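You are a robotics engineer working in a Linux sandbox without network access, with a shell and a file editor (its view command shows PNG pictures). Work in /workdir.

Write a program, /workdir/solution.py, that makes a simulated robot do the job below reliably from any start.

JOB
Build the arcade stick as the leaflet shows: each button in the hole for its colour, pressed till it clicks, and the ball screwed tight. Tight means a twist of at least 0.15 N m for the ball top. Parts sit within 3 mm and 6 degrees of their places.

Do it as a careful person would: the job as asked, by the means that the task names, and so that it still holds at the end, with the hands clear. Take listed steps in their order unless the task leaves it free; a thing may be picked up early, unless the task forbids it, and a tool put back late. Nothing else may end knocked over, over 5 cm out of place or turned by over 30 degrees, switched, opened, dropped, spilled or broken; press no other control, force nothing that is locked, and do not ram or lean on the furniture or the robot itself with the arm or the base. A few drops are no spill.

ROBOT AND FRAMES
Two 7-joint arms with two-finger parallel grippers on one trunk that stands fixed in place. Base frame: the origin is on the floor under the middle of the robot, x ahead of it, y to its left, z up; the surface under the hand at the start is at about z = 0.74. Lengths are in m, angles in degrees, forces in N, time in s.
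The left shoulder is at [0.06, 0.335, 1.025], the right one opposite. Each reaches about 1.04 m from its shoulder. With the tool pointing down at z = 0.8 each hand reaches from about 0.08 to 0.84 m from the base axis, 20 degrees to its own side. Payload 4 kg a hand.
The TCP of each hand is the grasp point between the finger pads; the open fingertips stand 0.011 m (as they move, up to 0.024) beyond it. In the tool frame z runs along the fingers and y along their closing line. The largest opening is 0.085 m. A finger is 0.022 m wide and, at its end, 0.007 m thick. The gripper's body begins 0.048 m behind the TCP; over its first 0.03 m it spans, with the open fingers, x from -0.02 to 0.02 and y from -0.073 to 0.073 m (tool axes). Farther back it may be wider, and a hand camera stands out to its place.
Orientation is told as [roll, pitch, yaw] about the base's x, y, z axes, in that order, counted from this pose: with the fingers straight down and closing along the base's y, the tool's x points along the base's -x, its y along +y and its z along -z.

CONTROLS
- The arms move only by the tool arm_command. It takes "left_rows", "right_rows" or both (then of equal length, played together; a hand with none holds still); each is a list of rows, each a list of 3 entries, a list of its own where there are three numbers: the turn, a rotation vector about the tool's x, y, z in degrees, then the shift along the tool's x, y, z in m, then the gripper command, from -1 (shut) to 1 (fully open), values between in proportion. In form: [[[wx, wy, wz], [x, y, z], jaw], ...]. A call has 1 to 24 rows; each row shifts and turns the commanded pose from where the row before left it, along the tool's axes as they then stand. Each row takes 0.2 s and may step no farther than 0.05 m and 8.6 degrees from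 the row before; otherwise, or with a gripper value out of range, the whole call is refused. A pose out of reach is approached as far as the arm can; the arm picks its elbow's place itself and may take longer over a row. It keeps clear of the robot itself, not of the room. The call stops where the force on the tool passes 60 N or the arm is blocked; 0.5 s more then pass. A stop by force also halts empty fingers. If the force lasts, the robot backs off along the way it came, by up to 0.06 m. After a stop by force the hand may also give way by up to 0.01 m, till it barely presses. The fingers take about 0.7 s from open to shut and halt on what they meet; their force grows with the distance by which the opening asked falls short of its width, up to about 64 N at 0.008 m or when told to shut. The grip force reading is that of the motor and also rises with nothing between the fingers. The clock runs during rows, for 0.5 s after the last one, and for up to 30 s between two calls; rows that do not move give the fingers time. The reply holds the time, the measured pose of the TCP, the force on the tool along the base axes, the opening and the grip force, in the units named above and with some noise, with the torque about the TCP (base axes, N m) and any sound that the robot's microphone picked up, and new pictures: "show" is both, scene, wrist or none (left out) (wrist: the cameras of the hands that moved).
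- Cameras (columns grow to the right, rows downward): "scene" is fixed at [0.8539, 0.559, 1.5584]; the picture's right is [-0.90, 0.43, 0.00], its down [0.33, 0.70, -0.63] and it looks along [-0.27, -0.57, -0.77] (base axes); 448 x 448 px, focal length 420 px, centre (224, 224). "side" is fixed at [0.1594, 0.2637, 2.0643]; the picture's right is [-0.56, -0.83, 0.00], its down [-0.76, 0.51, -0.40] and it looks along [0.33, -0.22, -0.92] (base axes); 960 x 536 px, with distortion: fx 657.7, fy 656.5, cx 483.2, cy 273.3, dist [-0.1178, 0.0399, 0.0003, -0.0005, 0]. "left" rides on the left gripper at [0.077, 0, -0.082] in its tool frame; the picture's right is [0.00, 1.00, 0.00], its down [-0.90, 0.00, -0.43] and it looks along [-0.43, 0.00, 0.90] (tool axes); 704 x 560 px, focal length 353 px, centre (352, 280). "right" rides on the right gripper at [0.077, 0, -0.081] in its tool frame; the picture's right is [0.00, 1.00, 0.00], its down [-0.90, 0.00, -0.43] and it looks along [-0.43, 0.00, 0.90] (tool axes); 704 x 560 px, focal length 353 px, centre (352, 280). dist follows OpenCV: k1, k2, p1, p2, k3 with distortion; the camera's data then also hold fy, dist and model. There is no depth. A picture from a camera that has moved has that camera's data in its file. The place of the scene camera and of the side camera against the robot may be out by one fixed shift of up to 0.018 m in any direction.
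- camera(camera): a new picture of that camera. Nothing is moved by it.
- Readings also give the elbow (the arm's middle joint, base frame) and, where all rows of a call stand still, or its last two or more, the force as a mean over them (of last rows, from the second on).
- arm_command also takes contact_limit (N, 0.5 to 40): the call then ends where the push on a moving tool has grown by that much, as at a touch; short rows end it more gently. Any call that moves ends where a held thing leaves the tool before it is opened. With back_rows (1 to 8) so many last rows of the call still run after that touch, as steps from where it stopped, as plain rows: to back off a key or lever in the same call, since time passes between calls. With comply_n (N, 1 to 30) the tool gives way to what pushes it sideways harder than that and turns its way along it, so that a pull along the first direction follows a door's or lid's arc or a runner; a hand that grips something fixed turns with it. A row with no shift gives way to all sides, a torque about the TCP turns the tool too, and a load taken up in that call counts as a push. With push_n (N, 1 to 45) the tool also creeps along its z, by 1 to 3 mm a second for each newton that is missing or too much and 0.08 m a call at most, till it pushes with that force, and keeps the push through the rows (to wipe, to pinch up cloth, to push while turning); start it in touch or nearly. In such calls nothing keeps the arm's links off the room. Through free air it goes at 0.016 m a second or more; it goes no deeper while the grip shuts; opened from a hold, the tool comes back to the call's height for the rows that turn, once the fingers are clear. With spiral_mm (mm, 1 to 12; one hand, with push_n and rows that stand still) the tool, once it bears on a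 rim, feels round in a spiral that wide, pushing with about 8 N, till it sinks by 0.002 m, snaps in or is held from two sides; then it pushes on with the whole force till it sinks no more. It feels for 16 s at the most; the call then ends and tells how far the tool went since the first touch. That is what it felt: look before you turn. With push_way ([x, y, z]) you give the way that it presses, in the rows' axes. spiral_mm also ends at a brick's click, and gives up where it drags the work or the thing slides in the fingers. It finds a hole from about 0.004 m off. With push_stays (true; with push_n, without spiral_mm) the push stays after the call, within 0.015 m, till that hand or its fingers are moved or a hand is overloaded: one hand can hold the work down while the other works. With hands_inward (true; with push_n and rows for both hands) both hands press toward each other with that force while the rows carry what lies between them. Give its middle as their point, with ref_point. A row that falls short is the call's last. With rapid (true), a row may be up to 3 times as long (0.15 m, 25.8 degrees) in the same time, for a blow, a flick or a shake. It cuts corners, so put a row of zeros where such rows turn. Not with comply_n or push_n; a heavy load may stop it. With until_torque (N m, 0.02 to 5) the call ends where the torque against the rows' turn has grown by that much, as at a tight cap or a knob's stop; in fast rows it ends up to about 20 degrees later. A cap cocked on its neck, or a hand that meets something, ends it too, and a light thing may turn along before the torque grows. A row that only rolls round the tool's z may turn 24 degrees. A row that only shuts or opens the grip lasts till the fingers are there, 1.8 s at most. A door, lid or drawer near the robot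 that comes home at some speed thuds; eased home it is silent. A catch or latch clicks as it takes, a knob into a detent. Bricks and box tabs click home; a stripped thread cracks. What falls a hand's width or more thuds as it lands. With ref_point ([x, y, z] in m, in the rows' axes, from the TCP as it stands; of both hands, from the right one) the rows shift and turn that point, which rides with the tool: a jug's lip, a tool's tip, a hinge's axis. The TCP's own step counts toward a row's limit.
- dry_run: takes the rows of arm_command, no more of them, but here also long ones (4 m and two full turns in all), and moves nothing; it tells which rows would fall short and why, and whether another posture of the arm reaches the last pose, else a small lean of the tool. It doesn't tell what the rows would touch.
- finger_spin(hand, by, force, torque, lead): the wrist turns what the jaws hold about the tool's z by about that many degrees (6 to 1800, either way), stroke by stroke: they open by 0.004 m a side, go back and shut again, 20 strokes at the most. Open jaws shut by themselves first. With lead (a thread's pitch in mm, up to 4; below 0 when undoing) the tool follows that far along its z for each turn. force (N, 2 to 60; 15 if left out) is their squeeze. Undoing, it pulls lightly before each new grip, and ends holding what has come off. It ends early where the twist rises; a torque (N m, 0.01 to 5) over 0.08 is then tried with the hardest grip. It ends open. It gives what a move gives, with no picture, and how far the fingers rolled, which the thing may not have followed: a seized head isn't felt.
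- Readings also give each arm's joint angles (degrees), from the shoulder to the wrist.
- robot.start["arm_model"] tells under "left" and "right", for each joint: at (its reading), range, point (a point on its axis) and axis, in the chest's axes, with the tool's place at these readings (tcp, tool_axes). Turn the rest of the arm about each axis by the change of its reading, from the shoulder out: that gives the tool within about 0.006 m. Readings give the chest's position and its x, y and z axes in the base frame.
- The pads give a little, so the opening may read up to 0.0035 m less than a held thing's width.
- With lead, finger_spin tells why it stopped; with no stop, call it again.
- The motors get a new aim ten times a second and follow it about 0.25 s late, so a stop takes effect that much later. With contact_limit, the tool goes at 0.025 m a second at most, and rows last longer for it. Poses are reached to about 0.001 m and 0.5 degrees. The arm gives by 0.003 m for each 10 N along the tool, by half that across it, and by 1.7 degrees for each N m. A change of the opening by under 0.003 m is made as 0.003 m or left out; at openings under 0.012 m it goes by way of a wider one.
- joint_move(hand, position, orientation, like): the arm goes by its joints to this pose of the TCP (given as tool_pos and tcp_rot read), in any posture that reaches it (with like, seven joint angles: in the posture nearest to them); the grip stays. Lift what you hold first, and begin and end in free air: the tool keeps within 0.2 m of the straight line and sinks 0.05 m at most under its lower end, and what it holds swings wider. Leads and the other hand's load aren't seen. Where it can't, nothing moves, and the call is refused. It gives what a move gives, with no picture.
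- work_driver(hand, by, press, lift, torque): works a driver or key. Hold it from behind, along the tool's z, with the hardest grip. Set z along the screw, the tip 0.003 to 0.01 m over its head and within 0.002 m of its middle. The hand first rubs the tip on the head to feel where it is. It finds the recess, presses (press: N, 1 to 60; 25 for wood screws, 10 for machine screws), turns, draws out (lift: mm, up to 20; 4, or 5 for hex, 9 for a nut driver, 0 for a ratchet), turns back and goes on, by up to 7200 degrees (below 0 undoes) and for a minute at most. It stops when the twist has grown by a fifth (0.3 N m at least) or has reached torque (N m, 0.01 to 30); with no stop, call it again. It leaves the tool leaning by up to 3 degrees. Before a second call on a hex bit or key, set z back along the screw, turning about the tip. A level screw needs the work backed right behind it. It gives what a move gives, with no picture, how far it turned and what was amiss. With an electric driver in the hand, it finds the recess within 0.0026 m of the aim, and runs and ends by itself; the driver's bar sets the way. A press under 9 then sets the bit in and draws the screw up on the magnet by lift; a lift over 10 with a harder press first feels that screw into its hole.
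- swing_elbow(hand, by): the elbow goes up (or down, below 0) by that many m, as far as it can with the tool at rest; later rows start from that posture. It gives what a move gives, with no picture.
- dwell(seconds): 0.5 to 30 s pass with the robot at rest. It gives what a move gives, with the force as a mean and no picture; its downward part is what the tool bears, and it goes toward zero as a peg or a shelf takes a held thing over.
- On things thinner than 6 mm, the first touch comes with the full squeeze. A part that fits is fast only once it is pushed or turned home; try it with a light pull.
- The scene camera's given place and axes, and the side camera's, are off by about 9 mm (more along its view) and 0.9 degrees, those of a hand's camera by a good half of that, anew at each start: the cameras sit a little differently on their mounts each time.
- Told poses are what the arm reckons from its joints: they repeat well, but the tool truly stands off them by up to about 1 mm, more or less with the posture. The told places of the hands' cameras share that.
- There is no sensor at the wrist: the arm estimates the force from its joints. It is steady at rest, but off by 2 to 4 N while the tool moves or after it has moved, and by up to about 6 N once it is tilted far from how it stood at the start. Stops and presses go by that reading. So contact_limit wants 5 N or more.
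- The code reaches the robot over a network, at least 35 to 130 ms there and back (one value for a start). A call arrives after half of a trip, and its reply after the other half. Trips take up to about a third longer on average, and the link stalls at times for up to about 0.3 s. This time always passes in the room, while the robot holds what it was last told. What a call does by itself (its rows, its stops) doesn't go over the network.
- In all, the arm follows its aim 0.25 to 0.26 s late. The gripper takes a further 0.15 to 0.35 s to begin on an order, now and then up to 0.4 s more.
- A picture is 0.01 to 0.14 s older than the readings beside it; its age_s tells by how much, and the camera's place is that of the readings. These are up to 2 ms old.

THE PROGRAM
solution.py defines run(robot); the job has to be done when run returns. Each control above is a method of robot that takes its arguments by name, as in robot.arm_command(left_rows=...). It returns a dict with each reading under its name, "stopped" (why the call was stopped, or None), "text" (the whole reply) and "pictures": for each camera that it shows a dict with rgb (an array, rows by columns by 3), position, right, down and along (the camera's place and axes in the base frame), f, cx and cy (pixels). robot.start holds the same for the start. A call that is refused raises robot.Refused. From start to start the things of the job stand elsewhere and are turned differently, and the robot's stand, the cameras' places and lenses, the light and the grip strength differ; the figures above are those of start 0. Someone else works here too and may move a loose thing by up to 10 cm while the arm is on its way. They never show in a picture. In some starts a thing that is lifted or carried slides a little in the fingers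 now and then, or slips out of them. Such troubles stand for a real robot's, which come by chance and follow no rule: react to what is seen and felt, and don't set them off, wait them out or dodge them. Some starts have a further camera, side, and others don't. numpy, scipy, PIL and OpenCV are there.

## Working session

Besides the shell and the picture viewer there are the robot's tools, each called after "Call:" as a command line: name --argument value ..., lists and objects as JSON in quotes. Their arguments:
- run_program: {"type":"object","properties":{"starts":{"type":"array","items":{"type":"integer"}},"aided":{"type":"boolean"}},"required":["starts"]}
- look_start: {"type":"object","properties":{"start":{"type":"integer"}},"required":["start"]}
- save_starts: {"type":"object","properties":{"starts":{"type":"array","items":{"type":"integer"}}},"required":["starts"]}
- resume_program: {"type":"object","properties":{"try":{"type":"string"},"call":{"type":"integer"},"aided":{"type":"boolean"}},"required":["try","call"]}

Start 0 reads:
clock: 0.0
left_tool_pos: [0.5204, 0.1556, 1.0269]
left_tcp_rot: [0.0, 0.0, 0.0]
left_wrist_force: [0.0, 0.0, 0.0]
left_wrist_torque: [0.0, 0.0, 0.0]
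left_width: 0.0852
left_gripper_force: 0.0
left_joint angles: [-1.5, 31.0, -38.3, 75.0, 18.9, 80.3, 144.1]
left_elbow: [0.273, 0.3421, 1.387]
right_tool_pos: [0.403, -0.2224, 1.1016]
right_tcp_rot: [-0.1, -0.2, -0.1]
right_wrist_force: [0.0, 0.0, 0.0]
right_wrist_torque: [0.0, 0.0, 0.0]
right_width: 0.0852
right_gripper_force: 0.1
right_joint angles: [-38.0, 18.9, -75.4, 88.1, 18.5, 87.0, 142.4]
right_elbow: [0.157, -0.4179, 1.4249]
chest position: [-0.0001, 0.0002, 1.0248]
chest axes: [[1.0, 0.0004, 0.0], [-0.0004, 1.0, 0.0], [0.0, 0.0, 1.0]]
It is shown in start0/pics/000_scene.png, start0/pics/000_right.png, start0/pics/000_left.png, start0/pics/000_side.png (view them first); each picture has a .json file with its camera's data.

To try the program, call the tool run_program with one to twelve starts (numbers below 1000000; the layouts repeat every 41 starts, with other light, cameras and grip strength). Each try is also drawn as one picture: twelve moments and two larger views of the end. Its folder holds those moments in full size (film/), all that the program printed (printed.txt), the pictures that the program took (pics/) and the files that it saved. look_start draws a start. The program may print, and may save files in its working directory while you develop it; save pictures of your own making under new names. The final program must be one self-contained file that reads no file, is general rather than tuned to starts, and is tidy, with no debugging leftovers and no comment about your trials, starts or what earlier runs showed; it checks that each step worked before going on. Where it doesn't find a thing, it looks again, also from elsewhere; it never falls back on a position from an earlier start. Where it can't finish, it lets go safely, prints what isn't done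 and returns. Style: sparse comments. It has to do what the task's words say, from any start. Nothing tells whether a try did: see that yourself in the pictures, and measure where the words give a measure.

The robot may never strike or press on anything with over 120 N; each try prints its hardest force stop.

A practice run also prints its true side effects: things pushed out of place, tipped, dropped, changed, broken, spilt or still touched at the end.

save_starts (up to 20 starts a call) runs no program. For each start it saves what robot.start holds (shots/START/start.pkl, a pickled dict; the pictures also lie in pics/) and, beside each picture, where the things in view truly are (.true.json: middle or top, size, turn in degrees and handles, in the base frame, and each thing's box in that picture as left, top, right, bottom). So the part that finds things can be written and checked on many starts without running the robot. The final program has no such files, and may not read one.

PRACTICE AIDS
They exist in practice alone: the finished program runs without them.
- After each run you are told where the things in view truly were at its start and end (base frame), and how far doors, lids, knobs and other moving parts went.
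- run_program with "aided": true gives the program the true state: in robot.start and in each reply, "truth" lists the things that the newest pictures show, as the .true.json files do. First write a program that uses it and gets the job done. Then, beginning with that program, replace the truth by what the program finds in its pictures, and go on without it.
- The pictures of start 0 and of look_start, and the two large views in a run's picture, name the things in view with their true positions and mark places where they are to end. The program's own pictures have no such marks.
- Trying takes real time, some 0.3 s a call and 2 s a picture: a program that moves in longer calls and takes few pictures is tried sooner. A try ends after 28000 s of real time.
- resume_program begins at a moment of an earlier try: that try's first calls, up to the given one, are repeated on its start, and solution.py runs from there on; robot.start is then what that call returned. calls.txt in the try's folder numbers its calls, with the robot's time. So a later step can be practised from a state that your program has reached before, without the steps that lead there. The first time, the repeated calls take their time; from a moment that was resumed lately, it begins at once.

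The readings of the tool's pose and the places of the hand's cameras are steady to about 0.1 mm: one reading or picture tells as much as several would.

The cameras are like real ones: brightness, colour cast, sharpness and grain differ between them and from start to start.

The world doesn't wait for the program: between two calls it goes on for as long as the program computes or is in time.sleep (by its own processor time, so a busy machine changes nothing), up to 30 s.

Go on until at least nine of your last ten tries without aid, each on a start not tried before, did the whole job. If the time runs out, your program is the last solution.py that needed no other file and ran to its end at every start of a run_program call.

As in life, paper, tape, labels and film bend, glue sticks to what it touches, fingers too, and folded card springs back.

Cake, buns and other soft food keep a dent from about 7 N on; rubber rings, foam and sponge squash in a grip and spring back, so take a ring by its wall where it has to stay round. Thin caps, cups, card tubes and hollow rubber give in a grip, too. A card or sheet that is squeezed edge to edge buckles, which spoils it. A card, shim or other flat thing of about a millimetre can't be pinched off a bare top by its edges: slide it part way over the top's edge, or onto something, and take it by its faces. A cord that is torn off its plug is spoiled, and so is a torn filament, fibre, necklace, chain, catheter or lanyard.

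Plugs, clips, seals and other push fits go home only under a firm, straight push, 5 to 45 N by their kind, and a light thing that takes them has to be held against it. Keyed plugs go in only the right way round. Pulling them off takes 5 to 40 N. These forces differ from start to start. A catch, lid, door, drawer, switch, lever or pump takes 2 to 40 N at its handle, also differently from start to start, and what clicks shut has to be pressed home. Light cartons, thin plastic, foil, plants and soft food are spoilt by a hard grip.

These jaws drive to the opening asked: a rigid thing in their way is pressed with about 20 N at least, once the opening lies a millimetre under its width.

```bash
cd /workdir; ls -laR . | head -50; cat start0/pics/*.json; nproc; python3 -c "import cv2, scipy, numpy; print(cv2.__version__, scipy.__version__, numpy.__version__)"
```

```text
.:
total 16
drwxr-xr-x  4 agent agent 4096 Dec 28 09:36 .
drwxr-xr-x 22 root  root  4096 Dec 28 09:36 ..
drwxr-xr-x  2 agent agent 4096 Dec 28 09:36 pics
drwxr-xr-x  3 agent agent 4096 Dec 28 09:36 start0

./pics:
total 8
drwxr-xr-x 2 agent agent 4096 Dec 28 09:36 .
drwxr-xr-x 4 agent agent 4096 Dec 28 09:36 ..

./start0:
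total 12
drwxr-xr-x 3 agent agent 4096 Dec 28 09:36 .
drwxr-xr-x 4 agent agent 4096 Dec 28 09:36 ..
drwxr-xr-x 2 agent agent 4096 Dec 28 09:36 pics

./start0/pics:
total 2096
drwxr-xr-x 2 agent agent   4096 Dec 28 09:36 .
drwxr-xr-x 3 agent agent   4096 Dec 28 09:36 ..
-rw-r--r-- 1 agent agent    194 Jan  1  1970 000_left.json
-rw-r--r-- 1 agent agent 468026 Jan  1  1970 000_left.png
-rw-r--r-- 1 agent agent    197 Jan  1  1970 000_right.json
-rw-r--r-- 1 agent agent 557882 Jan  1  1970 000_right.png
-rw-r--r-- 1 agent agent    197 Jan  1  1970 000_scene.json
-rw-r--r-- 1 agent agent 355576 Jan  1  1970 000_scene.png
-rw-r--r-- 1 agent agent    278 Jan  1  1970 000_side.json
-rw-r--r-- 1 agent agent 732611 Jan  1  1970 000_side.png
{"position": [0.4424, 0.155, 1.1084], "right": [-0.0016, 1.0, -0.0001], "down": [0.9024, 0.0015, 0.4309], "along": [0.4309, 0.0006, -0.9024], "f": 353.0, "cx": 352.0, "cy": 280.0, "age_s": 0.11}{"position": [0.3263, -0.2219, 1.1826], "right": [0.0007, 1.0, -0.0021], "down": [0.9006, 0.0003, 0.4345], "along": [0.4345, -0.0022, -0.9006], "f": 353.0, "cx": 352.0, "cy": 280.0, "age_s": 0.114}{"position": [0.8539, 0.559, 1.5584], "right": [-0.9018, 0.4321, 0.0], "down": [0.3344, 0.6979, -0.6333], "along": [-0.2737, -0.5711, -0.7739], "f": 420.2, "cx": 224.0, "cy": 224.0, "age_s": 0.104}{"position": [0.1594, 0.2637, 2.0643], "right": [-0.5575, -0.8302, 0.0], "down": [-0.7608, 0.5109, -0.4001], "along": [0.3322, -0.2231, -0.9165], "f": 657.7, "cx": 483.2, "cy": 273.3, "fy": 656.5, "dist": [-0.1178, 0.0399, 0.0003, -0.0005, 0], "model": "radial", "age_s": 0.108}2
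4.12.0 1.16.1 2.3.5
```

View /workdir/start0/pics/000_scene.png

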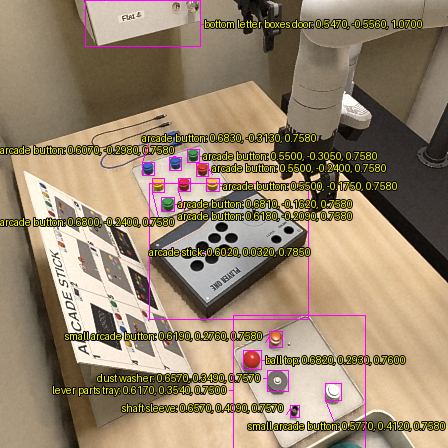

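View /workdir/start0/pics/000_right.png

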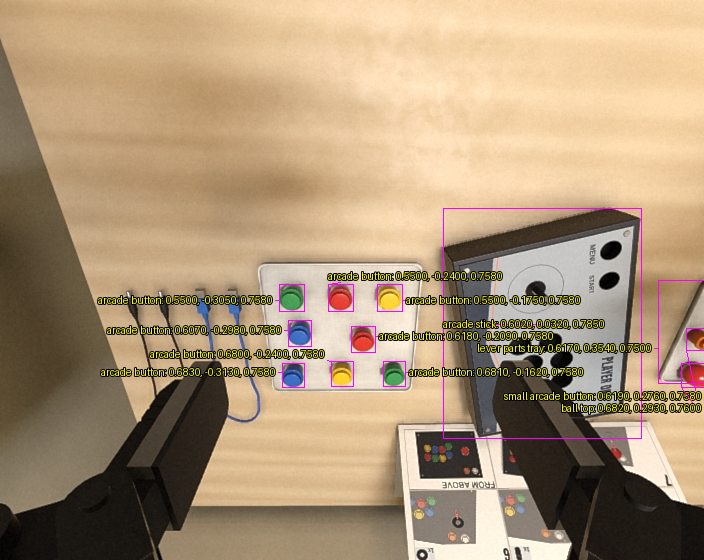

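View /workdir/start0/pics/000_left.png

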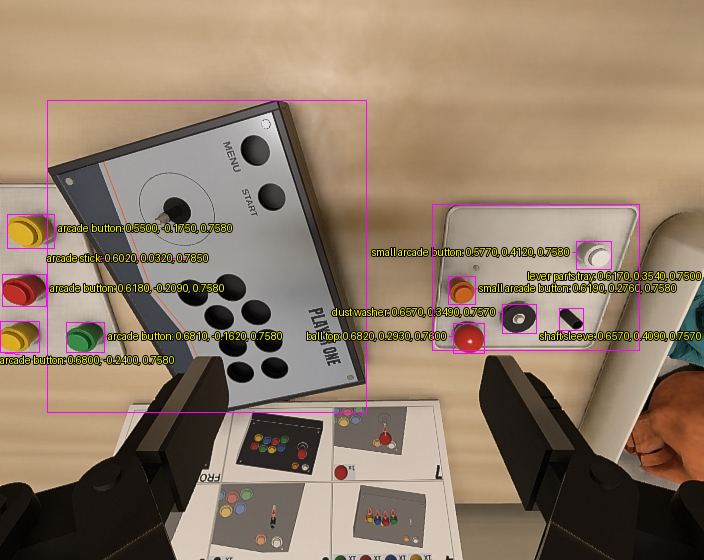

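View /workdir/start0/pics/000_side.png

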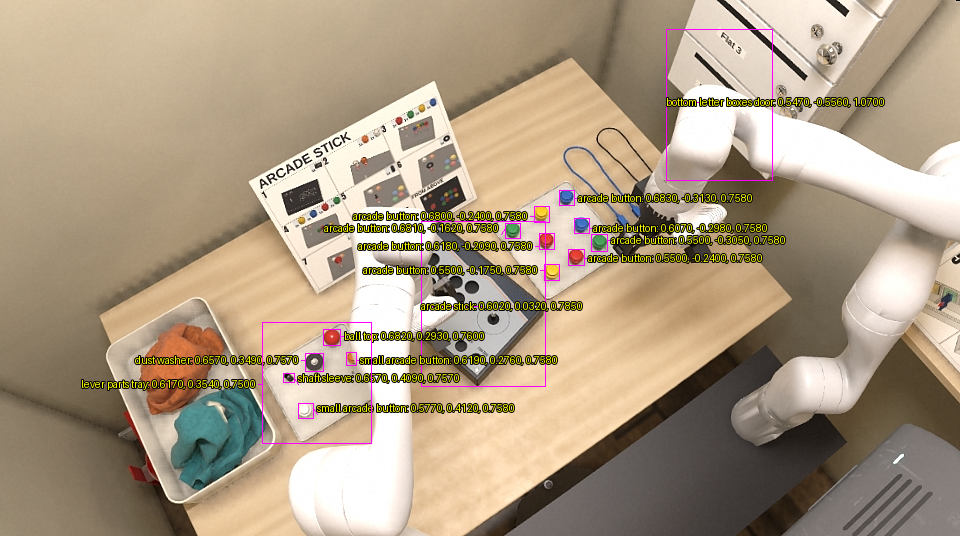

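Call:
save_starts --starts '[0,1,2,3,4,5,6,7,8,9,10,11,12,13,14,15,16,17,18,19]'

```text
shots/0: start.pkl, pics/000_scene.true.json, pics/000_right.true.json, pics/000_left.true.json, pics/000_side.true.json
shots/1: start.pkl, pics/000_scene.true.json, pics/000_right.true.json, pics/000_left.true.json, pics/000_side.true.json
shots/2: start.pkl, pics/000_scene.true.json, pics/000_right.true.json, pics/000_left.true.json, pics/000_side.true.json
shots/3: start.pkl, pics/000_scene.true.json, pics/000_right.true.json, pics/000_left.true.json, pics/000_side.true.json
shots/4: start.pkl, pics/000_scene.true.json, pics/000_right.true.json, pics/000_left.true.json, pics/000_side.true.json
shots/5: start.pkl, pics/000_scene.true.json, pics/000_right.true.json, pics/000_left.true.json, pics/000_side.true.json
shots/6: start.pkl, pics/000_scene.true.json, pics/000_right.true.json, pics/000_left.true.json, pics/000_side.true.json
shots/7: start.pkl, pics/000_scene.true.json, pics/000_right.true.json, pics/000_left.true.json, pics/000_side.true.json
shots/8: start.pkl, pics/000_scene.true.json, pics/000_right.true.json, pics/000_left.true.json, pics/000_side.true.json
shots/9: start.pkl, pics/000_scene.true.json, pics/000_right.true.json, pics/000_left.true.json, pics/000_side.true.json
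shots/10: start.pkl, pics/000_scene.true.json, pics/000_right.true.json, pics/000_left.true.json, pics/000_side.true.json
shots/11: start.pkl, pics/000_scene.true.json, pics/000_right.true.json, pics/000_left.true.json, pics/000_side.true.json
shots/12: start.pkl, pics/000_scene.true.json, pics/000_right.true.json, pics/000_left.true.json, pics/000_side.true.json
shots/13: start.pkl, pics/000_scene.true.json, pics/000_right.true.json, pics/000_left.true.json, pics/000_side.true.json
shots/14: start.pkl, pics/000_scene.true.json, pics/000_right.true.json, pics/000_left.true.json, pics/000_side.true.json
shots/15: start.pkl, pics/000_scene.true.json, pics/000_right.true.json, pics/000_left.true.json, pics/000_side.true.json
shots/16: start.pkl, pics/000_scene.true.json, pics/000_right.true.json, pics/000_left.true.json, pics/000_side.true.json
shots/17: start.pkl, pics/000_scene.true.json, pics/000_right.true.json, pics/000_left.true.json, pics/000_side.true.json
shots/18: start.pkl, pics/000_scene.true.json, pics/000_right.true.json, pics/000_left.true.json, pics/000_side.true.json
shots/19: start.pkl, pics/000_scene.true.json, pics/000_right.true.json, pics/000_left.true.json, pics/000_side.true.json
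```

Call:
save_starts --starts '[20,21,22,23,24,25,26,27,28,29,30,31,32,33,34,35,36,37,38,39]'

```text
shots/20: start.pkl, pics/000_scene.true.json, pics/000_right.true.json, pics/000_left.true.json, pics/000_side.true.json
shots/21: start.pkl, pics/000_scene.true.json, pics/000_right.true.json, pics/000_left.true.json, pics/000_side.true.json
shots/22: start.pkl, pics/000_scene.true.json, pics/000_right.true.json, pics/000_left.true.json, pics/000_side.true.json
shots/23: start.pkl, pics/000_scene.true.json, pics/000_right.true.json, pics/000_left.true.json, pics/000_side.true.json
shots/24: start.pkl, pics/000_scene.true.json, pics/000_right.true.json, pics/000_left.true.json, pics/000_side.true.json
shots/25: start.pkl, pics/000_scene.true.json, pics/000_right.true.json, pics/000_left.true.json, pics/000_side.true.json
shots/26: start.pkl, pics/000_scene.true.json, pics/000_right.true.json, pics/000_left.true.json, pics/000_side.true.json
shots/27: start.pkl, pics/000_scene.true.json, pics/000_right.true.json, pics/000_left.true.json, pics/000_side.true.json
shots/28: start.pkl, pics/000_scene.true.json, pics/000_right.true.json, pics/000_left.true.json, pics/000_side.true.json
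shots/29: start.pkl, pics/000_scene.true.json, pics/000_right.true.json, pics/000_left.true.json, pics/000_side.true.json
shots/30: start.pkl, pics/000_scene.true.json, pics/000_right.true.json, pics/000_left.true.json, pics/000_side.true.json
shots/31: start.pkl, pics/000_scene.true.json, pics/000_right.true.json, pics/000_left.true.json, pics/000_side.true.json
shots/32: start.pkl, pics/000_scene.true.json, pics/000_right.true.json, pics/000_left.true.json, pics/000_side.true.json
shots/33: start.pkl, pics/000_scene.true.json, pics/000_right.true.json, pics/000_left.true.json, pics/000_side.true.json
shots/34: start.pkl, pics/000_scene.true.json, pics/000_right.true.json, pics/000_left.true.json, pics/000_side.true.json
shots/35: start.pkl, pics/000_scene.true.json, pics/000_right.true.json, pics/000_left.true.json, pics/000_side.true.json
shots/36: start.pkl, pics/000_scene.true.json, pics/000_right.true.json, pics/000_left.true.json, pics/000_side.true.json
shots/37: start.pkl, pics/000_scene.true.json, pics/000_right.true.json, pics/000_left.true.json, pics/000_side.true.json
shots/38: start.pkl, pics/000_scene.true.json, pics/000_right.true.json, pics/000_left.true.json, pics/000_side.true.json
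shots/39: start.pkl, pics/000_scene.true.json, pics/000_right.true.json, pics/000_left.true.json, pics/000_side.true.json
```

```bash
cd /workdir; ls shots/0 shots/0/pics; cat shots/0/pics/000_scene.true.json; python3 -c "
import pickle
d=pickle.load(open('shots/0/start.pkl','rb'))
for k,v in d.items():
    if k!='pictures': print(k,':',v)
    else:
        for c,p in v.items(): print(c,{a:(b if a!='rgb' else b.shape) for a,b in p.items()})
"
```

```text
shots/0:
pics
start.pkl

shots/0/pics:
000_left.json
000_left.png
000_left.true.json
000_right.json
000_right.png
000_right.true.json
000_scene.json
000_scene.png
000_scene.true.json
000_side.json
000_side.png
000_side.true.json
{"time_s": 0.0, "things": [{"name": "arcade stick", "centre": [0.602, 0.032, 0.785], "size": [0.3, 0.21, 0.091], "yaw": 15.0, "tilt": 0, "foot_top_z": [0.74, 0.831], "box": [149, 183, 308, 319]}, {"name": "shaft sleeve", "centre": [0.657, 0.409, 0.757], "size": [0.013, 0.013, 0.027], "yaw": 90.0, "tilt": 0, "foot_top_z": [0.744, 0.771], "box": [290, 405, 299, 417]}, {"name": "dust washer", "centre": [0.657, 0.349, 0.757], "size": [0.038, 0.036, 0.002], "yaw": 90.0, "tilt": 0, "foot_top_z": [0.756, 0.758], "box": [267, 370, 288, 391]}, {"name": "arcade button", "centre": [0.607, -0.298, 0.758], "size": [0.033, 0.033, 0.027], "yaw": -103.0, "tilt": 0, "foot_top_z": [0.744, 0.771], "box": [169, 157, 181, 170]}, {"name": "arcade button", "centre": [0.55, -0.175, 0.758], "size": [0.033, 0.033, 0.027], "yaw": 90.0, "tilt": 0, "foot_top_z": [0.744, 0.771], "box": [206, 178, 219, 191]}, {"name": "arcade button", "centre": [0.681, -0.162, 0.758], "size": [0.033, 0.033, 0.027], "yaw": -158.0, "tilt": 0, "foot_top_z": [0.744, 0.771], "box": [161, 197, 174, 211]}, {"name": "arcade button", "centre": [0.55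, -0.24, 0.758], "size": [0.033, 0.033, 0.027], "yaw": 90.0, "tilt": 0, "foot_top_z": [0.744, 0.771], "box": [196, 163, 208, 176]}, {"name": "arcade button", "centre": [0.55, -0.305, 0.758], "size": [0.033, 0.033, 0.027], "yaw": 90.0, "tilt": 0, "foot_top_z": [0.744, 0.771], "box": [187, 149, 199, 162]}, {"name": "arcade button", "centre": [0.618, -0.209, 0.758], "size": [0.033, 0.033, 0.027], "yaw": -133.0, "tilt": 0, "foot_top_z": [0.744, 0.771], "box": [178, 178, 190, 191]}, {"name": "arcade button", "centre": [0.683, -0.313, 0.758], "size": [0.033, 0.033, 0.027], "yaw": -15.0, "tilt": 0, "foot_top_z": [0.744, 0.771], "box": [142, 162, 154, 175]}, {"name": "arcade button", "centre": [0.68, -0.24, 0.758], "size": [0.033, 0.033, 0.027], "yaw": 90.0, "tilt": 0, "foot_top_z": [0.744, 0.771], "box": [152, 178, 164, 192]}, {"name": "small arcade button", "centre": [0.577, 0.412, 0.758], "size": [0.027, 0.027, 0.027], "yaw": 90.0, "tilt": 0, "foot_top_z": [0.744, 0.771], "box": [325, 383, 341, 400]}, {"name": "small arcade button", "centre": [0.619, 0.276, 0.758], "size": [0.027, 0.027, 0.027], "yaw": 9.0, "tilt": 0, "foot_top_z": [0.744, 0.771], "box": [269, 331, 282, 347]}, {"name": "ball top", "centre": [0.682, 0.293, 0.76], "size": [0.035, 0.035, 0.033], "yaw": 7.0, "tilt": 0, "foot_top_z": [0.744, 0.777], "box": [243, 350, 261, 369]}, {"name": "lever parts tray", "centre": [0.617, 0.354, 0.75], "size": [0.2, 0.18, 0.021], "yaw": -90.0, "tilt": 0, "foot_top_z": [0.74, 0.761], "box": [233, 315, 365, 448]}, {"name": "bottom letter boxes door", "centre": [0.547, -0.556, 1.07], "handles": [[0.43, -0.526, 1.058]], "moves": "turns", "axis": [0.0, 0.0, -1.0], "pivot": [0.698, -0.55, 1.07], "now": 0.0, "shut_open": [0.0, 105.0], "box": [85, 0, 200, 46]}]}stopped : None
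text : clock: 0.0
left_tool_pos: [0.5204, 0.1556, 1.0269]
left_tcp_rot: [0.0, 0.0, 0.0]
left_wrist_force: [0.0, 0.0, 0.0]
left_wrist_torque: [0.0, 0.0, 0.0]
left_width: 0.0852
left_gripper_force: 0.0
left_joint angles: [-1.5, 31.0, -38.3, 75.0, 18.9, 80.3, 144.1]
left_elbow: [0.273, 0.3421, 1.387]
right_tool_pos: [0.403, -0.2224, 1.1016]
right_tcp_rot: [-0.1, -0.2, -0.1]
right_wrist_force: [0.0, 0.0, 0.0]
right_wrist_torque: [0.0, 0.0, 0.0]
right_width: 0.0852
right_gripper_force: 0.1
right_joint angles: [-38.0, 18.9, -75.4, 88.1, 18.5, 87.0, 142.4]
right_elbow: [0.157, -0.4179, 1.4249]
chest position: [-0.0001, 0.0002, 1.0248]
chest axes: [[1.0, 0.0004, 0.0], [-0.0004, 1.0, 0.0], [0.0, 0.0, 1.0]]
clock : 0.0
left_tool_pos : [0.5204, 0.1556, 1.0269]
left_tcp_rot : [0.0, 0.0, 0.0]
left_wrist_force : [0.0, 0.0, 0.0]
left_wrist_torque : [0.0, 0.0, 0.0]
left_width : 0.0852
left_gripper_force : 0.0
left_joint angles : [-1.5, 31.0, -38.3, 75.0, 18.9, 80.3, 144.1]
left_elbow : [0.273, 0.3421, 1.387]
right_tool_pos : [0.403, -0.2224, 1.1016]
right_tcp_rot : [-0.1, -0.2, -0.1]
right_wrist_force : [0.0, 0.0, 0.0]
right_wrist_torque : [0.0, 0.0, 0.0]
right_width : 0.0852
right_gripper_force : 0.1
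right_joint angles : [-38.0, 18.9, -75.4, 88.1, 18.5, 87.0, 142.4]
right_elbow : [0.157, -0.4179, 1.4249]
chest position : [-0.0001, 0.0002, 1.0248]
chest axes : [[1.0, 0.0004, 0.0], [-0.0004, 1.0, 0.0], [0.0, 0.0, 1.0]]
scene {'position': array([0.8539, 0.559 , 1.5584]), 'right': array([-0.9018,  0.4321,  0.    ]), 'down': array([ 0.3344,  0.6979, -0.6333]), 'along': array([-0.2737, -0.5711, -0.7739]), 'f': 420.2, 'cx': 224.0, 'cy': 224.0, 'age_s': 0.104, 'rgb': (448, 448, 3)}
right {'position': array([ 0.3263, -0.2219,  1.1826]), 'right': array([ 7.0e-04,  1.0e+00, -2.1e-03]), 'down': array([9.006e-01, 3.000e-04, 4.345e-01]), 'along': array([ 0.4345, -0.0022, -0.9006]), 'f': 353.0, 'cx': 352.0, 'cy': 280.0, 'age_s': 0.114, 'rgb': (560, 704, 3)}
left {'position': array([0.4424, 0.155 , 1.1084]), 'right': array([-1.6e-03,  1.0e+00, -1.0e-04]), 'down': array([0.9024, 0.0015, 0.4309]), 'along': array([ 4.309e-01,  6.000e-04, -9.024e-01]), 'f': 353.0, 'cx': 352.0, 'cy': 280.0, 'age_s': 0.11, 'rgb': (560, 704, 3)}
side {'position': array([0.1594, 0.2637, 2.0643]), 'right': array([-0.5575, -0.8302,  0.    ]), 'down': array([-0.7608,  0.5109, -0.4001]), 'along': array([ 0.3322, -0.2231, -0.9165]), 'f': 657.7, 'cx': 483.2, 'cy': 273.3, 'fy': 656.5, 'dist': array([-0.1178,  0.0399,  0.0003, -0.0005,  0.    ]), 'model': 'radial', 'age_s': 0.108, 'rgb': (536, 960, 3)}
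arm_model : {'left': {'at': [-1.47, 31.01, -38.28, 75.02, 18.92, 80.29, 144.07], 'range': [[-175.0, 175.0], [-126.0, 126.0], [-175.0, 175.0], [2.0, 145.0], [-175.0, 175.0], [-117.0, 117.0], [-175.0, 175.0]], 'point': [[0.06, 0.33, -0.1284], [0.0599, 0.3354, 0.0], [0.1681, 0.3445, 0.1803], [0.2732, 0.3422, 0.3626], [0.4363, 0.2166, 0.3294], [0.5207, 0.1553, 0.3115], [0.5206, 0.1552, 0.1441]], 'axis': [[0.0, 0.0, -1.0], [-0.0257, 0.9997, 0.0], [0.5151, 0.0132, 0.857], [0.5106, 0.7984, -0.3192], [0.7982, -0.5781, -0.1692], [0.5866, 0.8099, 0.0004], [-0.0001, 0.0005, -1.0]], 'slides': [False, False, False, False, False, False, False], 'tcp': [0.5206, 0.1553, 0.002], 'tool_axes': [[-1.0, -0.0002, 0.0001], [-0.0002, 1.0, 0.0005], [-0.0001, 0.0005, -1.0]]}, 'right': {'at': [-38.04, 18.94, -75.43, 88.08, 18.53, 87.03, 142.35], 'range': [[-175.0, 175.0], [-126.0, 126.0], [-175.0, 175.0], [2.0, 145.0], [-175.0, 175.0], [-117.0, 117.0], [-175.0, 175.0]], 'point': [[0.06, -0.33, -0.1284], [0.0567, -0.3342, 0.0], [0.1065, -0.3813, 0.199], [0.1567, -0.4185, 0.4], [0.3182, -0.2868, 0.3916], [0.402, -0.2222, 0.3863], [0.4025, -0.2224, 0.2188]], 'axis': [[0.0, 0.0, 1.0], [0.6162, 0.7876, 0.0], [-0.2557, 0.2, -0.9459], [-0.566, 0.7622, 0.3141], [-0.7919, -0.6086, 0.0499], [-0.6095, 0.7928, -0.0034], [-0.0036, 0.0015, 1.0]], 'slides': [False, False, False, False, False, False, False], 'tcp': [0.403, -0.2226, 0.0768], 'tool_axes': [[-1.0, 0.0017, -0.0036], [0.0017, 1.0, -0.0015], [0.0036, -0.0015, -1.0]]}}
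```

```bash
cd /workdir; mkdir -p tmp; cat > tmp/sheet.py <<'EOF'
import pickle, sys, cv2, numpy as np, json
def load(s): return pickle.load(open(f'shots/{s}/start.pkl','rb'))
for cam,w,h,nc,n in (('scene',448,448,4,12),):
    for k in range(0,40,n):
        ims=[]
        for s in range(k,min(k+n,40)):
            im=load(s)['pictures'][cam]['rgb'][:,:,::-1].copy()
            cv2.putText(im,str(s),(5,25),0,0.9,(0,255,255),2)
            ims.append(cv2.resize(im,(w,h)))
        while len(ims)%nc: ims.append(np.zeros_like(ims[0]))
        cv2.imwrite(f'tmp/{cam}_{k}.png',np.vstack([np.hstack(ims[i:i+nc]) for i in range(0,len(ims),nc)]))
for s in range(40):
    d=load(s)
    th={}
    for c in d['pictures']:
        for t in json.load(open(f'shots/{s}/pics/000_{c}.true.json'))['things']:
            th[(t['name'],tuple(t['centre']))]=t
    names={}
    for (n,c),t in th.items(): names.setdefault(n,[]).append(t)
    st=names['arcade stick'][0]
    print(s,list(d['pictures']),d['left_tool_pos'],d['right_tool_pos'],'stick',st['centre'],st['size'],st['yaw'],st['foot_top_z'],{n:len(v) for n,v in names.items() if n not in('arcade stick',)})
EOF
python3 tmp/sheet.py
```

```text
0 ['scene', 'right', 'left', 'side'] [0.5204, 0.1556, 1.0269] [0.403, -0.2224, 1.1016] stick [0.602, 0.032, 0.785] [0.3, 0.21, 0.091] 15.0 [0.74, 0.831] {'shaft sleeve': 1, 'dust washer': 1, 'arcade button': 8, 'small arcade button': 2, 'ball top': 1, 'lever parts tray': 1, 'bottom letter boxes door': 1}
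1 ['scene', 'right', 'left', 'side'] [0.4465, 0.1123, 1.0714] [0.4091, -0.2089, 1.0864] stick [0.564, 0.06, 0.785] [0.3, 0.21, 0.091] 174.0 [0.74, 0.831] {'shaft sleeve': 1, 'dust washer': 1, 'arcade button': 8, 'small arcade button': 2, 'ball top': 1, 'bottom letter boxes door': 1, 'button tray': 1}
2 ['scene', 'right', 'left', 'side'] [0.5138, 0.1765, 1.0186] [0.4607, -0.288, 1.0598] stick [0.747, -0.005, 0.785] [0.3, 0.21, 0.091] -90.0 [0.74, 0.831] {'shaft sleeve': 1, 'dust washer': 1, 'arcade button': 8, 'small arcade button': 2, 'ball top': 1, 'lever parts tray': 1, 'bottom letter boxes door': 1}
3 ['scene', 'right', 'left', 'side'] [0.3724, 0.0491, 1.0626] [0.4482, -0.3079, 1.039] stick [0.562, -0.035, 0.785] [0.3, 0.21, 0.091] -8.0 [0.74, 0.831] {'shaft sleeve': 1, 'dust washer': 1, 'arcade button': 8, 'small arcade button': 2, 'ball top': 1, 'bottom letter boxes door': 1, 'button tray': 1}
4 ['scene', 'right', 'left', 'side'] [0.4945, 0.2253, 1.0201] [0.5096, -0.1884, 1.0065] stick [0.637, 0.116, 0.785] [0.3, 0.21, 0.091] -98.0 [0.74, 0.831] {'shaft sleeve': 1, 'dust washer': 1, 'arcade button': 8, 'small arcade button': 2, 'ball top': 1, 'button tray': 1, 'network plug': 1}
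5 ['scene', 'right', 'left', 'side'] [0.4834, 0.2486, 0.9978] [0.4777, -0.2604, 1.0639] stick [0.676, 0.102, 0.785] [0.3, 0.21, 0.091] -87.0 [0.74, 0.831] {'shaft sleeve': 1, 'dust washer': 1, 'arcade button': 8, 'small arcade button': 2, 'ball top': 1, 'bottom letter boxes door': 1, 'lever parts tray': 1}
6 ['scene', 'right', 'left', 'side'] [0.4806, 0.2539, 1.0735] [0.4942, -0.2279, 1.0461] stick [0.58, 0.115, 0.785] [0.3, 0.21, 0.091] -93.0 [0.74, 0.831] {'shaft sleeve': 1, 'dust washer': 1, 'arcade button': 8, 'small arcade button': 2, 'ball top': 1, 'bottom letter boxes door': 1, 'network plug': 1}
7 ['scene', 'right', 'left', 'side'] [0.5279, 0.1307, 0.9981] [0.4474, -0.3092, 1.0477] stick [0.569, -0.014, 0.785] [0.3, 0.21, 0.091] -8.0 [0.74, 0.831] {'shaft sleeve': 1, 'dust washer': 1, 'arcade button': 8, 'small arcade button': 2, 'ball top': 1, 'lever parts tray': 1, 'bottom letter boxes door': 1}
8 ['scene', 'right', 'left', 'side'] [0.5219, 0.1512, 1.0076] [0.4231, -0.1807, 1.0661] stick [0.646, 0.067, 0.785] [0.3, 0.21, 0.091] 147.0 [0.74, 0.831] {'shaft sleeve': 1, 'dust washer': 1, 'arcade button': 8, 'small arcade button': 2, 'ball top': 1, 'lever parts tray': 1, 'button tray': 1}
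9 ['scene', 'right', 'left', 'side'] [0.4277, 0.1687, 1.1075] [0.4964, -0.2218, 1.0555] stick [0.612, 0.072, 0.785] [0.3, 0.21, 0.091] -158.0 [0.74, 0.831] {'shaft sleeve': 1, 'dust washer': 1, 'arcade button': 8, 'small arcade button': 2, 'ball top': 1, 'bottom letter boxes door': 1, 'button tray': 1}
10 ['scene', 'right', 'left', 'side'] [0.4991, 0.2149, 1.051] [0.485, -0.2447, 1.0304] stick [0.636, 0.088, 0.785] [0.3, 0.21, 0.091] 6.0 [0.74, 0.831] {'shaft sleeve': 1, 'dust washer': 1, 'arcade button': 8, 'small arcade button': 2, 'ball top': 1, 'bottom letter boxes door': 1, 'button tray': 1}
11 ['scene', 'right', 'left', 'side'] [0.4418, 0.1262, 1.0967] [0.4735, -0.268, 1.0488] stick [0.718, 0.061, 0.785] [0.3, 0.21, 0.091] 99.0 [0.74, 0.831] {'shaft sleeve': 1, 'dust washer': 1, 'arcade button': 8, 'small arcade button': 2, 'ball top': 1, 'bottom letter boxes door': 1, 'network plug': 1}
12 ['scene', 'right', 'left', 'side'] [0.4317, 0.1593, 1.0662] [0.4998, -0.2132, 1.0177] stick [0.763, 0.122, 0.785] [0.3, 0.21, 0.091] -95.0 [0.74, 0.831] {'shaft sleeve': 1, 'dust washer': 1, 'arcade button': 8, 'small arcade button': 2, 'ball top': 1, 'bottom letter boxes door': 1, 'network plug': 1}
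13 ['scene', 'right', 'left', 'side'] [0.4423, 0.1261, 1.1003] [0.4964, -0.2219, 1.0143] stick [0.651, 0.043, 0.785] [0.3, 0.21, 0.091] 165.0 [0.74, 0.831] {'shaft sleeve': 1, 'dust washer': 1, 'arcade button': 8, 'small arcade button': 2, 'ball top': 1, 'button tray': 1, 'network plug': 1}
14 ['scene', 'right', 'left', 'side'] [0.524, 0.1441, 1.0235] [0.5002, -0.2132, 1.028] stick [0.727, 0.057, 0.785] [0.3, 0.21, 0.091] -87.0 [0.74, 0.831] {'shaft sleeve': 1, 'dust washer': 1, 'arcade button': 8, 'small arcade button': 2, 'ball top': 1, 'button tray': 1, 'network plug': 1}
15 ['scene', 'right', 'left', 'side'] [0.5371, 0.0818, 1.0089] [0.4677, -0.3358, 1.0559] stick [0.615, -0.004, 0.785] [0.3, 0.21, 0.091] -169.0 [0.74, 0.831] {'shaft sleeve': 1, 'dust washer': 1, 'arcade button': 8, 'small arcade button': 2, 'ball top': 1, 'bottom letter boxes door': 1, 'network plug': 1}
16 ['scene', 'right', 'left', 'side'] [0.4479, 0.1048, 1.0944] [0.4782, -0.2579, 1.0331] stick [0.569, -0.003, 0.785] [0.3, 0.21, 0.091] -157.0 [0.74, 0.831] {'shaft sleeve': 1, 'dust washer': 1, 'arcade button': 8, 'small arcade button': 2, 'ball top': 1, 'button tray': 1, 'network plug': 1}
17 ['scene', 'right', 'left', 'side'] [0.5164, 0.1704, 1.0232] [0.4258, -0.1726, 1.0656] stick [0.655, 0.105, 0.785] [0.3, 0.21, 0.091] 25.0 [0.74, 0.831] {'shaft sleeve': 1, 'dust washer': 1, 'arcade button': 8, 'small arcade button': 2, 'ball top': 1, 'bottom letter boxes door': 1, 'lever parts tray': 1}
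18 ['scene', 'right', 'left', 'side'] [0.43, 0.1636, 1.1065] [0.4962, -0.3166, 1.0747] stick [0.638, 0.067, 0.785] [0.3, 0.21, 0.091] 162.0 [0.74, 0.831] {'shaft sleeve': 1, 'dust washer': 1, 'arcade button': 8, 'small arcade button': 2, 'ball top': 1, 'bottom letter boxes door': 1, 'network plug': 1}
19 ['scene', 'right', 'left', 'side'] [0.4494, 0.0977, 1.0442] [0.4581, -0.2919, 1.072] stick [0.643, -0.033, 0.785] [0.3, 0.21, 0.091] 9.0 [0.74, 0.831] {'shaft sleeve': 1, 'dust washer': 1, 'arcade button': 8, 'small arcade button': 2, 'ball top': 1, 'bottom letter boxes door': 1, 'button tray': 1}
20 ['scene', 'right', 'left', 'side'] [0.4421, 0.1259, 1.0389] [0.4815, -0.2525, 1.0432] stick [0.588, 0.062, 0.785] [0.3, 0.21, 0.091] -83.0 [0.74, 0.831] {'shaft sleeve': 1, 'dust washer': 1, 'arcade button': 8, 'small arcade button': 2, 'ball top': 1, 'bottom letter boxes door': 1, 'button tray': 1}
21 ['scene', 'right', 'left', 'side'] [0.4484, 0.1017, 1.0613] [0.41, -0.2086, 1.0947] stick [0.564, 0.004, 0.785] [0.3, 0.21, 0.091] 85.0 [0.74, 0.831] {'shaft sleeve': 1, 'dust washer': 1, 'arcade button': 8, 'small arcade button': 2, 'ball top': 1, 'lever parts tray': 1, 'button tray': 1}
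22 ['scene', 'right', 'left', 'side'] [0.4825, 0.2502, 1.0225] [0.4926, -0.2301, 1.0599] stick [0.652, 0.121, 0.785] [0.3, 0.21, 0.091] -8.0 [0.74, 0.831] {'shaft sleeve': 1, 'dust washer': 1, 'arcade button': 8, 'small arcade button': 2, 'ball top': 1, 'bottom letter boxes door': 1, 'lever parts tray': 1}
23 ['scene', 'right', 'left', 'side'] [0.5309, 0.1137, 1.0066] [0.4029, -0.2214, 1.0874] stick [0.651, 0.038, 0.785] [0.3, 0.21, 0.091] 9.0 [0.74, 0.831] {'shaft sleeve': 1, 'dust washer': 1, 'arcade button': 8, 'small arcade button': 2, 'ball top': 1, 'lever parts tray': 1, 'bottom letter boxes door': 1}
24 ['scene', 'right', 'left', 'side'] [0.4324, 0.1556, 1.0673] [0.4782, -0.2572, 1.0752] stick [0.687, 0.015, 0.785] [0.3, 0.21, 0.091] -87.0 [0.74, 0.831] {'shaft sleeve': 1, 'dust washer': 1, 'arcade button': 8, 'small arcade button': 2, 'ball top': 1, 'bottom letter boxes door': 1, 'button tray': 1}
25 ['scene', 'right', 'left', 'side'] [0.4943, 0.2257, 0.9993] [0.4746, -0.264, 1.0632] stick [0.7, 0.106, 0.785] [0.3, 0.21, 0.091] -98.0 [0.74, 0.831] {'shaft sleeve': 1, 'dust washer': 1, 'arcade button': 8, 'small arcade button': 2, 'ball top': 1, 'bottom letter boxes door': 1, 'lever parts tray': 1}
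26 ['scene', 'right', 'left', 'side'] [0.4528, 0.0804, 1.0578] [0.459, -0.2927, 1.1047] stick [0.759, 0.005, 0.785] [0.3, 0.21, 0.091] -80.0 [0.74, 0.831] {'shaft sleeve': 1, 'dust washer': 1, 'arcade button': 8, 'small arcade button': 2, 'ball top': 1, 'bottom letter boxes door': 1, 'network plug': 1}
27 ['scene', 'right', 'left', 'side'] [0.4327, 0.1562, 1.0673] [0.4279, -0.1686, 1.0825] stick [0.608, 0.11, 0.785] [0.3, 0.21, 0.091] 178.0 [0.74, 0.831] {'shaft sleeve': 1, 'dust washer': 1, 'arcade button': 8, 'small arcade button': 2, 'ball top': 1, 'bottom letter boxes door': 1, 'button tray': 1}
28 ['scene', 'right', 'left', 'side'] [0.3254, 0.5532, 1.0789] [0.4675, -0.2767, 1.0548] stick [0.675, 0.067, 0.785] [0.3, 0.21, 0.091] -88.0 [0.74, 0.831] {'shaft sleeve': 1, 'dust washer': 1, 'arcade button': 8, 'small arcade button': 2, 'ball top': 1, 'bottom letter boxes door': 1, 'network plug': 1}
29 ['scene', 'right', 'left', 'side'] [0.5125, 0.1814, 1.0357] [0.4869, -0.2422, 1.019] stick [0.656, 0.08, 0.785] [0.3, 0.21, 0.091] -178.0 [0.74, 0.831] {'shaft sleeve': 1, 'dust washer': 1, 'arcade button': 8, 'small arcade button': 2, 'ball top': 1, 'bottom letter boxes door': 1, 'network plug': 1}
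30 ['scene', 'right', 'left', 'side'] [0.4515, 0.0878, 1.0903] [0.4502, -0.3051, 1.0574] stick [0.61, 0.004, 0.785] [0.3, 0.21, 0.091] -89.0 [0.74, 0.831] {'shaft sleeve': 1, 'dust washer': 1, 'arcade button': 8, 'small arcade button': 2, 'ball top': 1, 'bottom letter boxes door': 1, 'button tray': 1}
31 ['scene', 'right', 'left', 'side'] [0.4351, 0.1462, 1.0533] [0.4589, -0.292, 1.0905] stick [0.593, -0.024, 0.785] [0.3, 0.21, 0.091] 168.0 [0.74, 0.831] {'shaft sleeve': 1, 'dust washer': 1, 'arcade button': 8, 'small arcade button': 2, 'ball top': 1, 'bottom letter boxes door': 1, 'button tray': 1}
32 ['scene', 'right', 'left', 'side'] [0.4385, 0.1386, 1.1019] [0.4396, -0.3201, 1.07] stick [0.603, 0.009, 0.785] [0.3, 0.21, 0.091] -146.0 [0.74, 0.831] {'shaft sleeve': 1, 'dust washer': 1, 'arcade button': 8, 'small arcade button': 2, 'ball top': 1, 'bottom letter boxes door': 1, 'network plug': 1}
33 ['scene', 'right', 'left', 'side'] [0.4433, 0.1214, 1.1014] [0.4724, -0.2685, 1.0217] stick [0.691, 0.05, 0.785] [0.3, 0.21, 0.091] -97.0 [0.74, 0.831] {'shaft sleeve': 1, 'dust washer': 1, 'arcade button': 8, 'small arcade button': 2, 'ball top': 1, 'bottom letter boxes door': 1, 'network plug': 1}
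34 ['scene', 'right', 'left', 'side'] [0.5125, 0.1807, 1.0051] [0.5227, -0.3472, 1.002] stick [0.665, 0.014, 0.785] [0.3, 0.21, 0.091] -99.0 [0.74, 0.831] {'shaft sleeve': 1, 'dust washer': 1, 'arcade button': 8, 'small arcade button': 2, 'ball top': 1, 'bottom letter boxes door': 1, 'network plug': 1}
35 ['scene', 'right', 'left', 'side'] [0.4334, 0.1539, 1.0647] [0.4727, -0.2679, 1.0058] stick [0.703, 0.061, 0.785] [0.3, 0.21, 0.091] -87.0 [0.74, 0.831] {'shaft sleeve': 1, 'dust washer': 1, 'arcade button': 8, 'small arcade button': 2, 'ball top': 1, 'bottom letter boxes door': 1, 'network plug': 1}
36 ['scene', 'right', 'left', 'side'] [0.5032, 0.2045, 1.0049] [0.4827, -0.2491, 1.0307] stick [0.546, 0.071, 0.785] [0.3, 0.21, 0.091] -98.0 [0.74, 0.831] {'shaft sleeve': 1, 'dust washer': 1, 'arcade button': 8, 'small arcade button': 2, 'ball top': 1, 'bottom letter boxes door': 1, 'button tray': 1}
37 ['scene', 'right', 'left', 'side'] [0.5221, 0.1519, 1.0298] [0.4291, -0.1664, 1.0887] stick [0.679, 0.059, 0.785] [0.3, 0.21, 0.091] -97.0 [0.74, 0.831] {'shaft sleeve': 1, 'dust washer': 1, 'arcade button': 8, 'small arcade button': 2, 'ball top': 1, 'lever parts tray': 1, 'bottom letter boxes door': 1}
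38 ['scene', 'right', 'left', 'side'] [0.4886, 0.2374, 1.003] [0.4366, -0.1428, 1.1025] stick [0.646, 0.097, 0.785] [0.3, 0.21, 0.091] 6.0 [0.74, 0.831] {'shaft sleeve': 1, 'dust washer': 1, 'arcade button': 8, 'small arcade button': 2, 'ball top': 1, 'lever parts tray': 1, 'bottom letter boxes door': 1}
39 ['scene', 'right', 'left', 'side'] [0.4429, 0.1229, 1.0889] [0.4197, -0.1881, 1.0861] stick [0.616, 0.047, 0.785] [0.3, 0.21, 0.091] 166.0 [0.74, 0.831] {'shaft sleeve': 1, 'dust washer': 1, 'arcade button': 8, 'small arcade button': 2, 'ball top': 1, 'bottom letter boxes door': 1, 'button tray': 1}
```

View /workdir/tmp/scene_0.png

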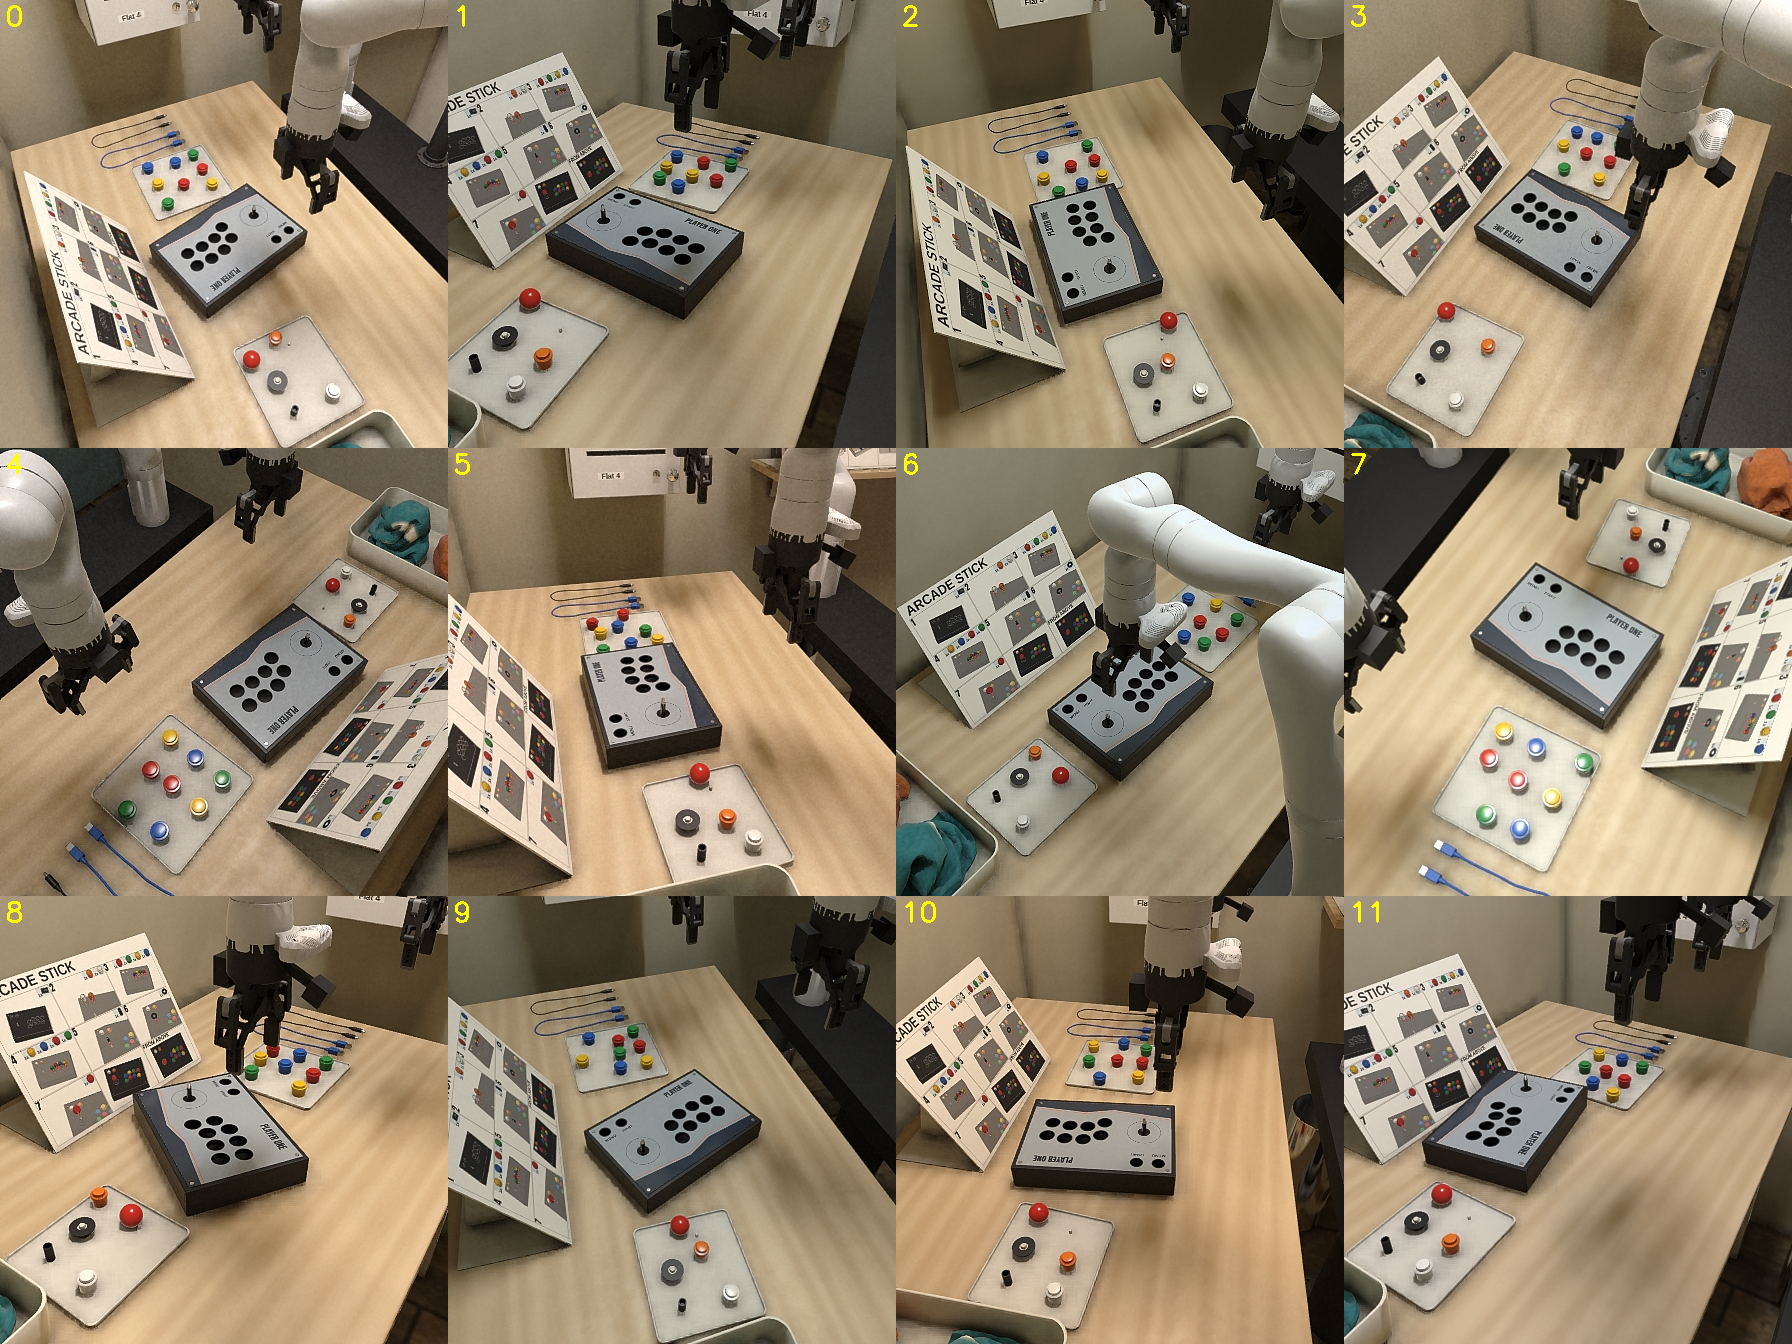

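```bash
cd /workdir; cat > lib0.py <<'EOF'
import math, pickle
import numpy as np, cv2
from scipy.spatial.transform import Rotation as Rot
R0 = np.diag([-1.0, 1.0, -1.0])
def rot(roll=0, pitch=0, yaw=0):
    return Rot.from_euler('xyz', [roll, pitch, yaw], degrees=True).as_matrix() @ R0
class Bot:
    def __init__(s, robot):
        s.r = robot; s.last = robot.start
        s.cmd = {h: s.meas(h) for h in ('left', 'right')}
        s.jaw = {'left': 1.0, 'right': 1.0}
        s.n = 0
    def meas(s, h):
        return np.array(s.last[h + '_tool_pos']), rot(*s.last[h + '_tcp_rot'])
    def rows(s, h, p, R, jaw=None, step=0.045, turn=8.0, nmin=1):
        p0, Rc = s.cmd[h]
        p = np.array(p, float)
        jaw = s.jaw[h] if jaw is None else jaw
        w = Rot.from_matrix(Rc.T @ R).as_rotvec(degrees=True)
        n = max(nmin, math.ceil(np.linalg.norm(p - p0) / step), math.ceil(np.linalg.norm(w) / turn))
        dR = Rot.from_rotvec(w / n, degrees=True).as_matrix()
        out = []
        for i in range(n):
            out.append([list(map(float, w / n)), list(map(float, Rc.T @ (p - p0) / n)), float(jaw)])
            Rc = Rc @ dR
        s.cmd[h] = (p, R); s.jaw[h] = jaw
        return out
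    def go(s, h, p, R=None, jaw=None, step=0.045, turn=8.0, nmin=1, **kw):
        s.cmd[h] = s.meas(h)
        R = s.cmd[h][1] if R is None else R
        rows = s.rows(h, p, R, jaw, step, turn, nmin)
        for i in range(0, len(rows), 24):
            s.last = s.r.arm_command(**{h + '_rows': rows[i:i + 24]}, **kw)
        q, Q = s.meas(h)
        print('go', h, np.round(p, 4), 'err mm', np.round((q - p) * 1000, 1), 'deg', np.round(Rot.from_matrix(Q @ R.T).as_rotvec(degrees=True), 1), 'F', s.last[h + '_wrist_force'], 'w', s.last[h + '_width'], s.last['stopped'], 't', s.last['clock'])
        return s.last
    def pic(s, cam, name):
        r = s.r.camera(camera=cam)
        p = r['pictures'][cam]
        pickle.dump((p, {k: v for k, v in s.last.items() if k != 'pictures'}, r.get('truth')), open(f'my_{name}.pkl', 'wb'))
        return p
EOF
cat lib0.py > solution.py; cat >> solution.py <<'EOF'
def run(robot):
    b = Bot(robot)
    print(robot.start['truth'])
    r = b.go('left', [0.60, 0.08, 1.02], rot(0, -25, 0)); print(r['text']); print(r.keys())
    b.pic('left', 'a')
    b.go('left', [0.70, 0.08, 1.02], rot(0, -20, 0)); b.pic('left', 'b')
    b.go('left', [0.72, 0.08, 0.95], rot(0, -15, 0)); b.pic('left', 'c')
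    b.go('left', [0.62, 0.03, 0.95], rot(0, 0, 0)); b.pic('left', 'd')
    b.go('left', [0.64, 0.03, 0.90], rot(0, 25, 0)); b.pic('left', 'e')
    b.go('left', [0.62, 0.2, 0.92], rot(0, 0, 0))
    b.go('left', [0.62, 0.35, 0.85], rot(0, 0, 0)); b.pic('left', 'f')
    b.go('left', [0.60, 0.35, 0.81], rot(0, -30, 0)); b.pic('left', 'g')
    b.go('right', [0.60, -0.24, 0.85], rot(0, 0, 0)); b.pic('right', 'h')
    b.go('right', [0.53, -0.24, 0.80], rot(0, -30, 0)); b.pic('right', 'i')
EOF
```

```text
(no output)
```

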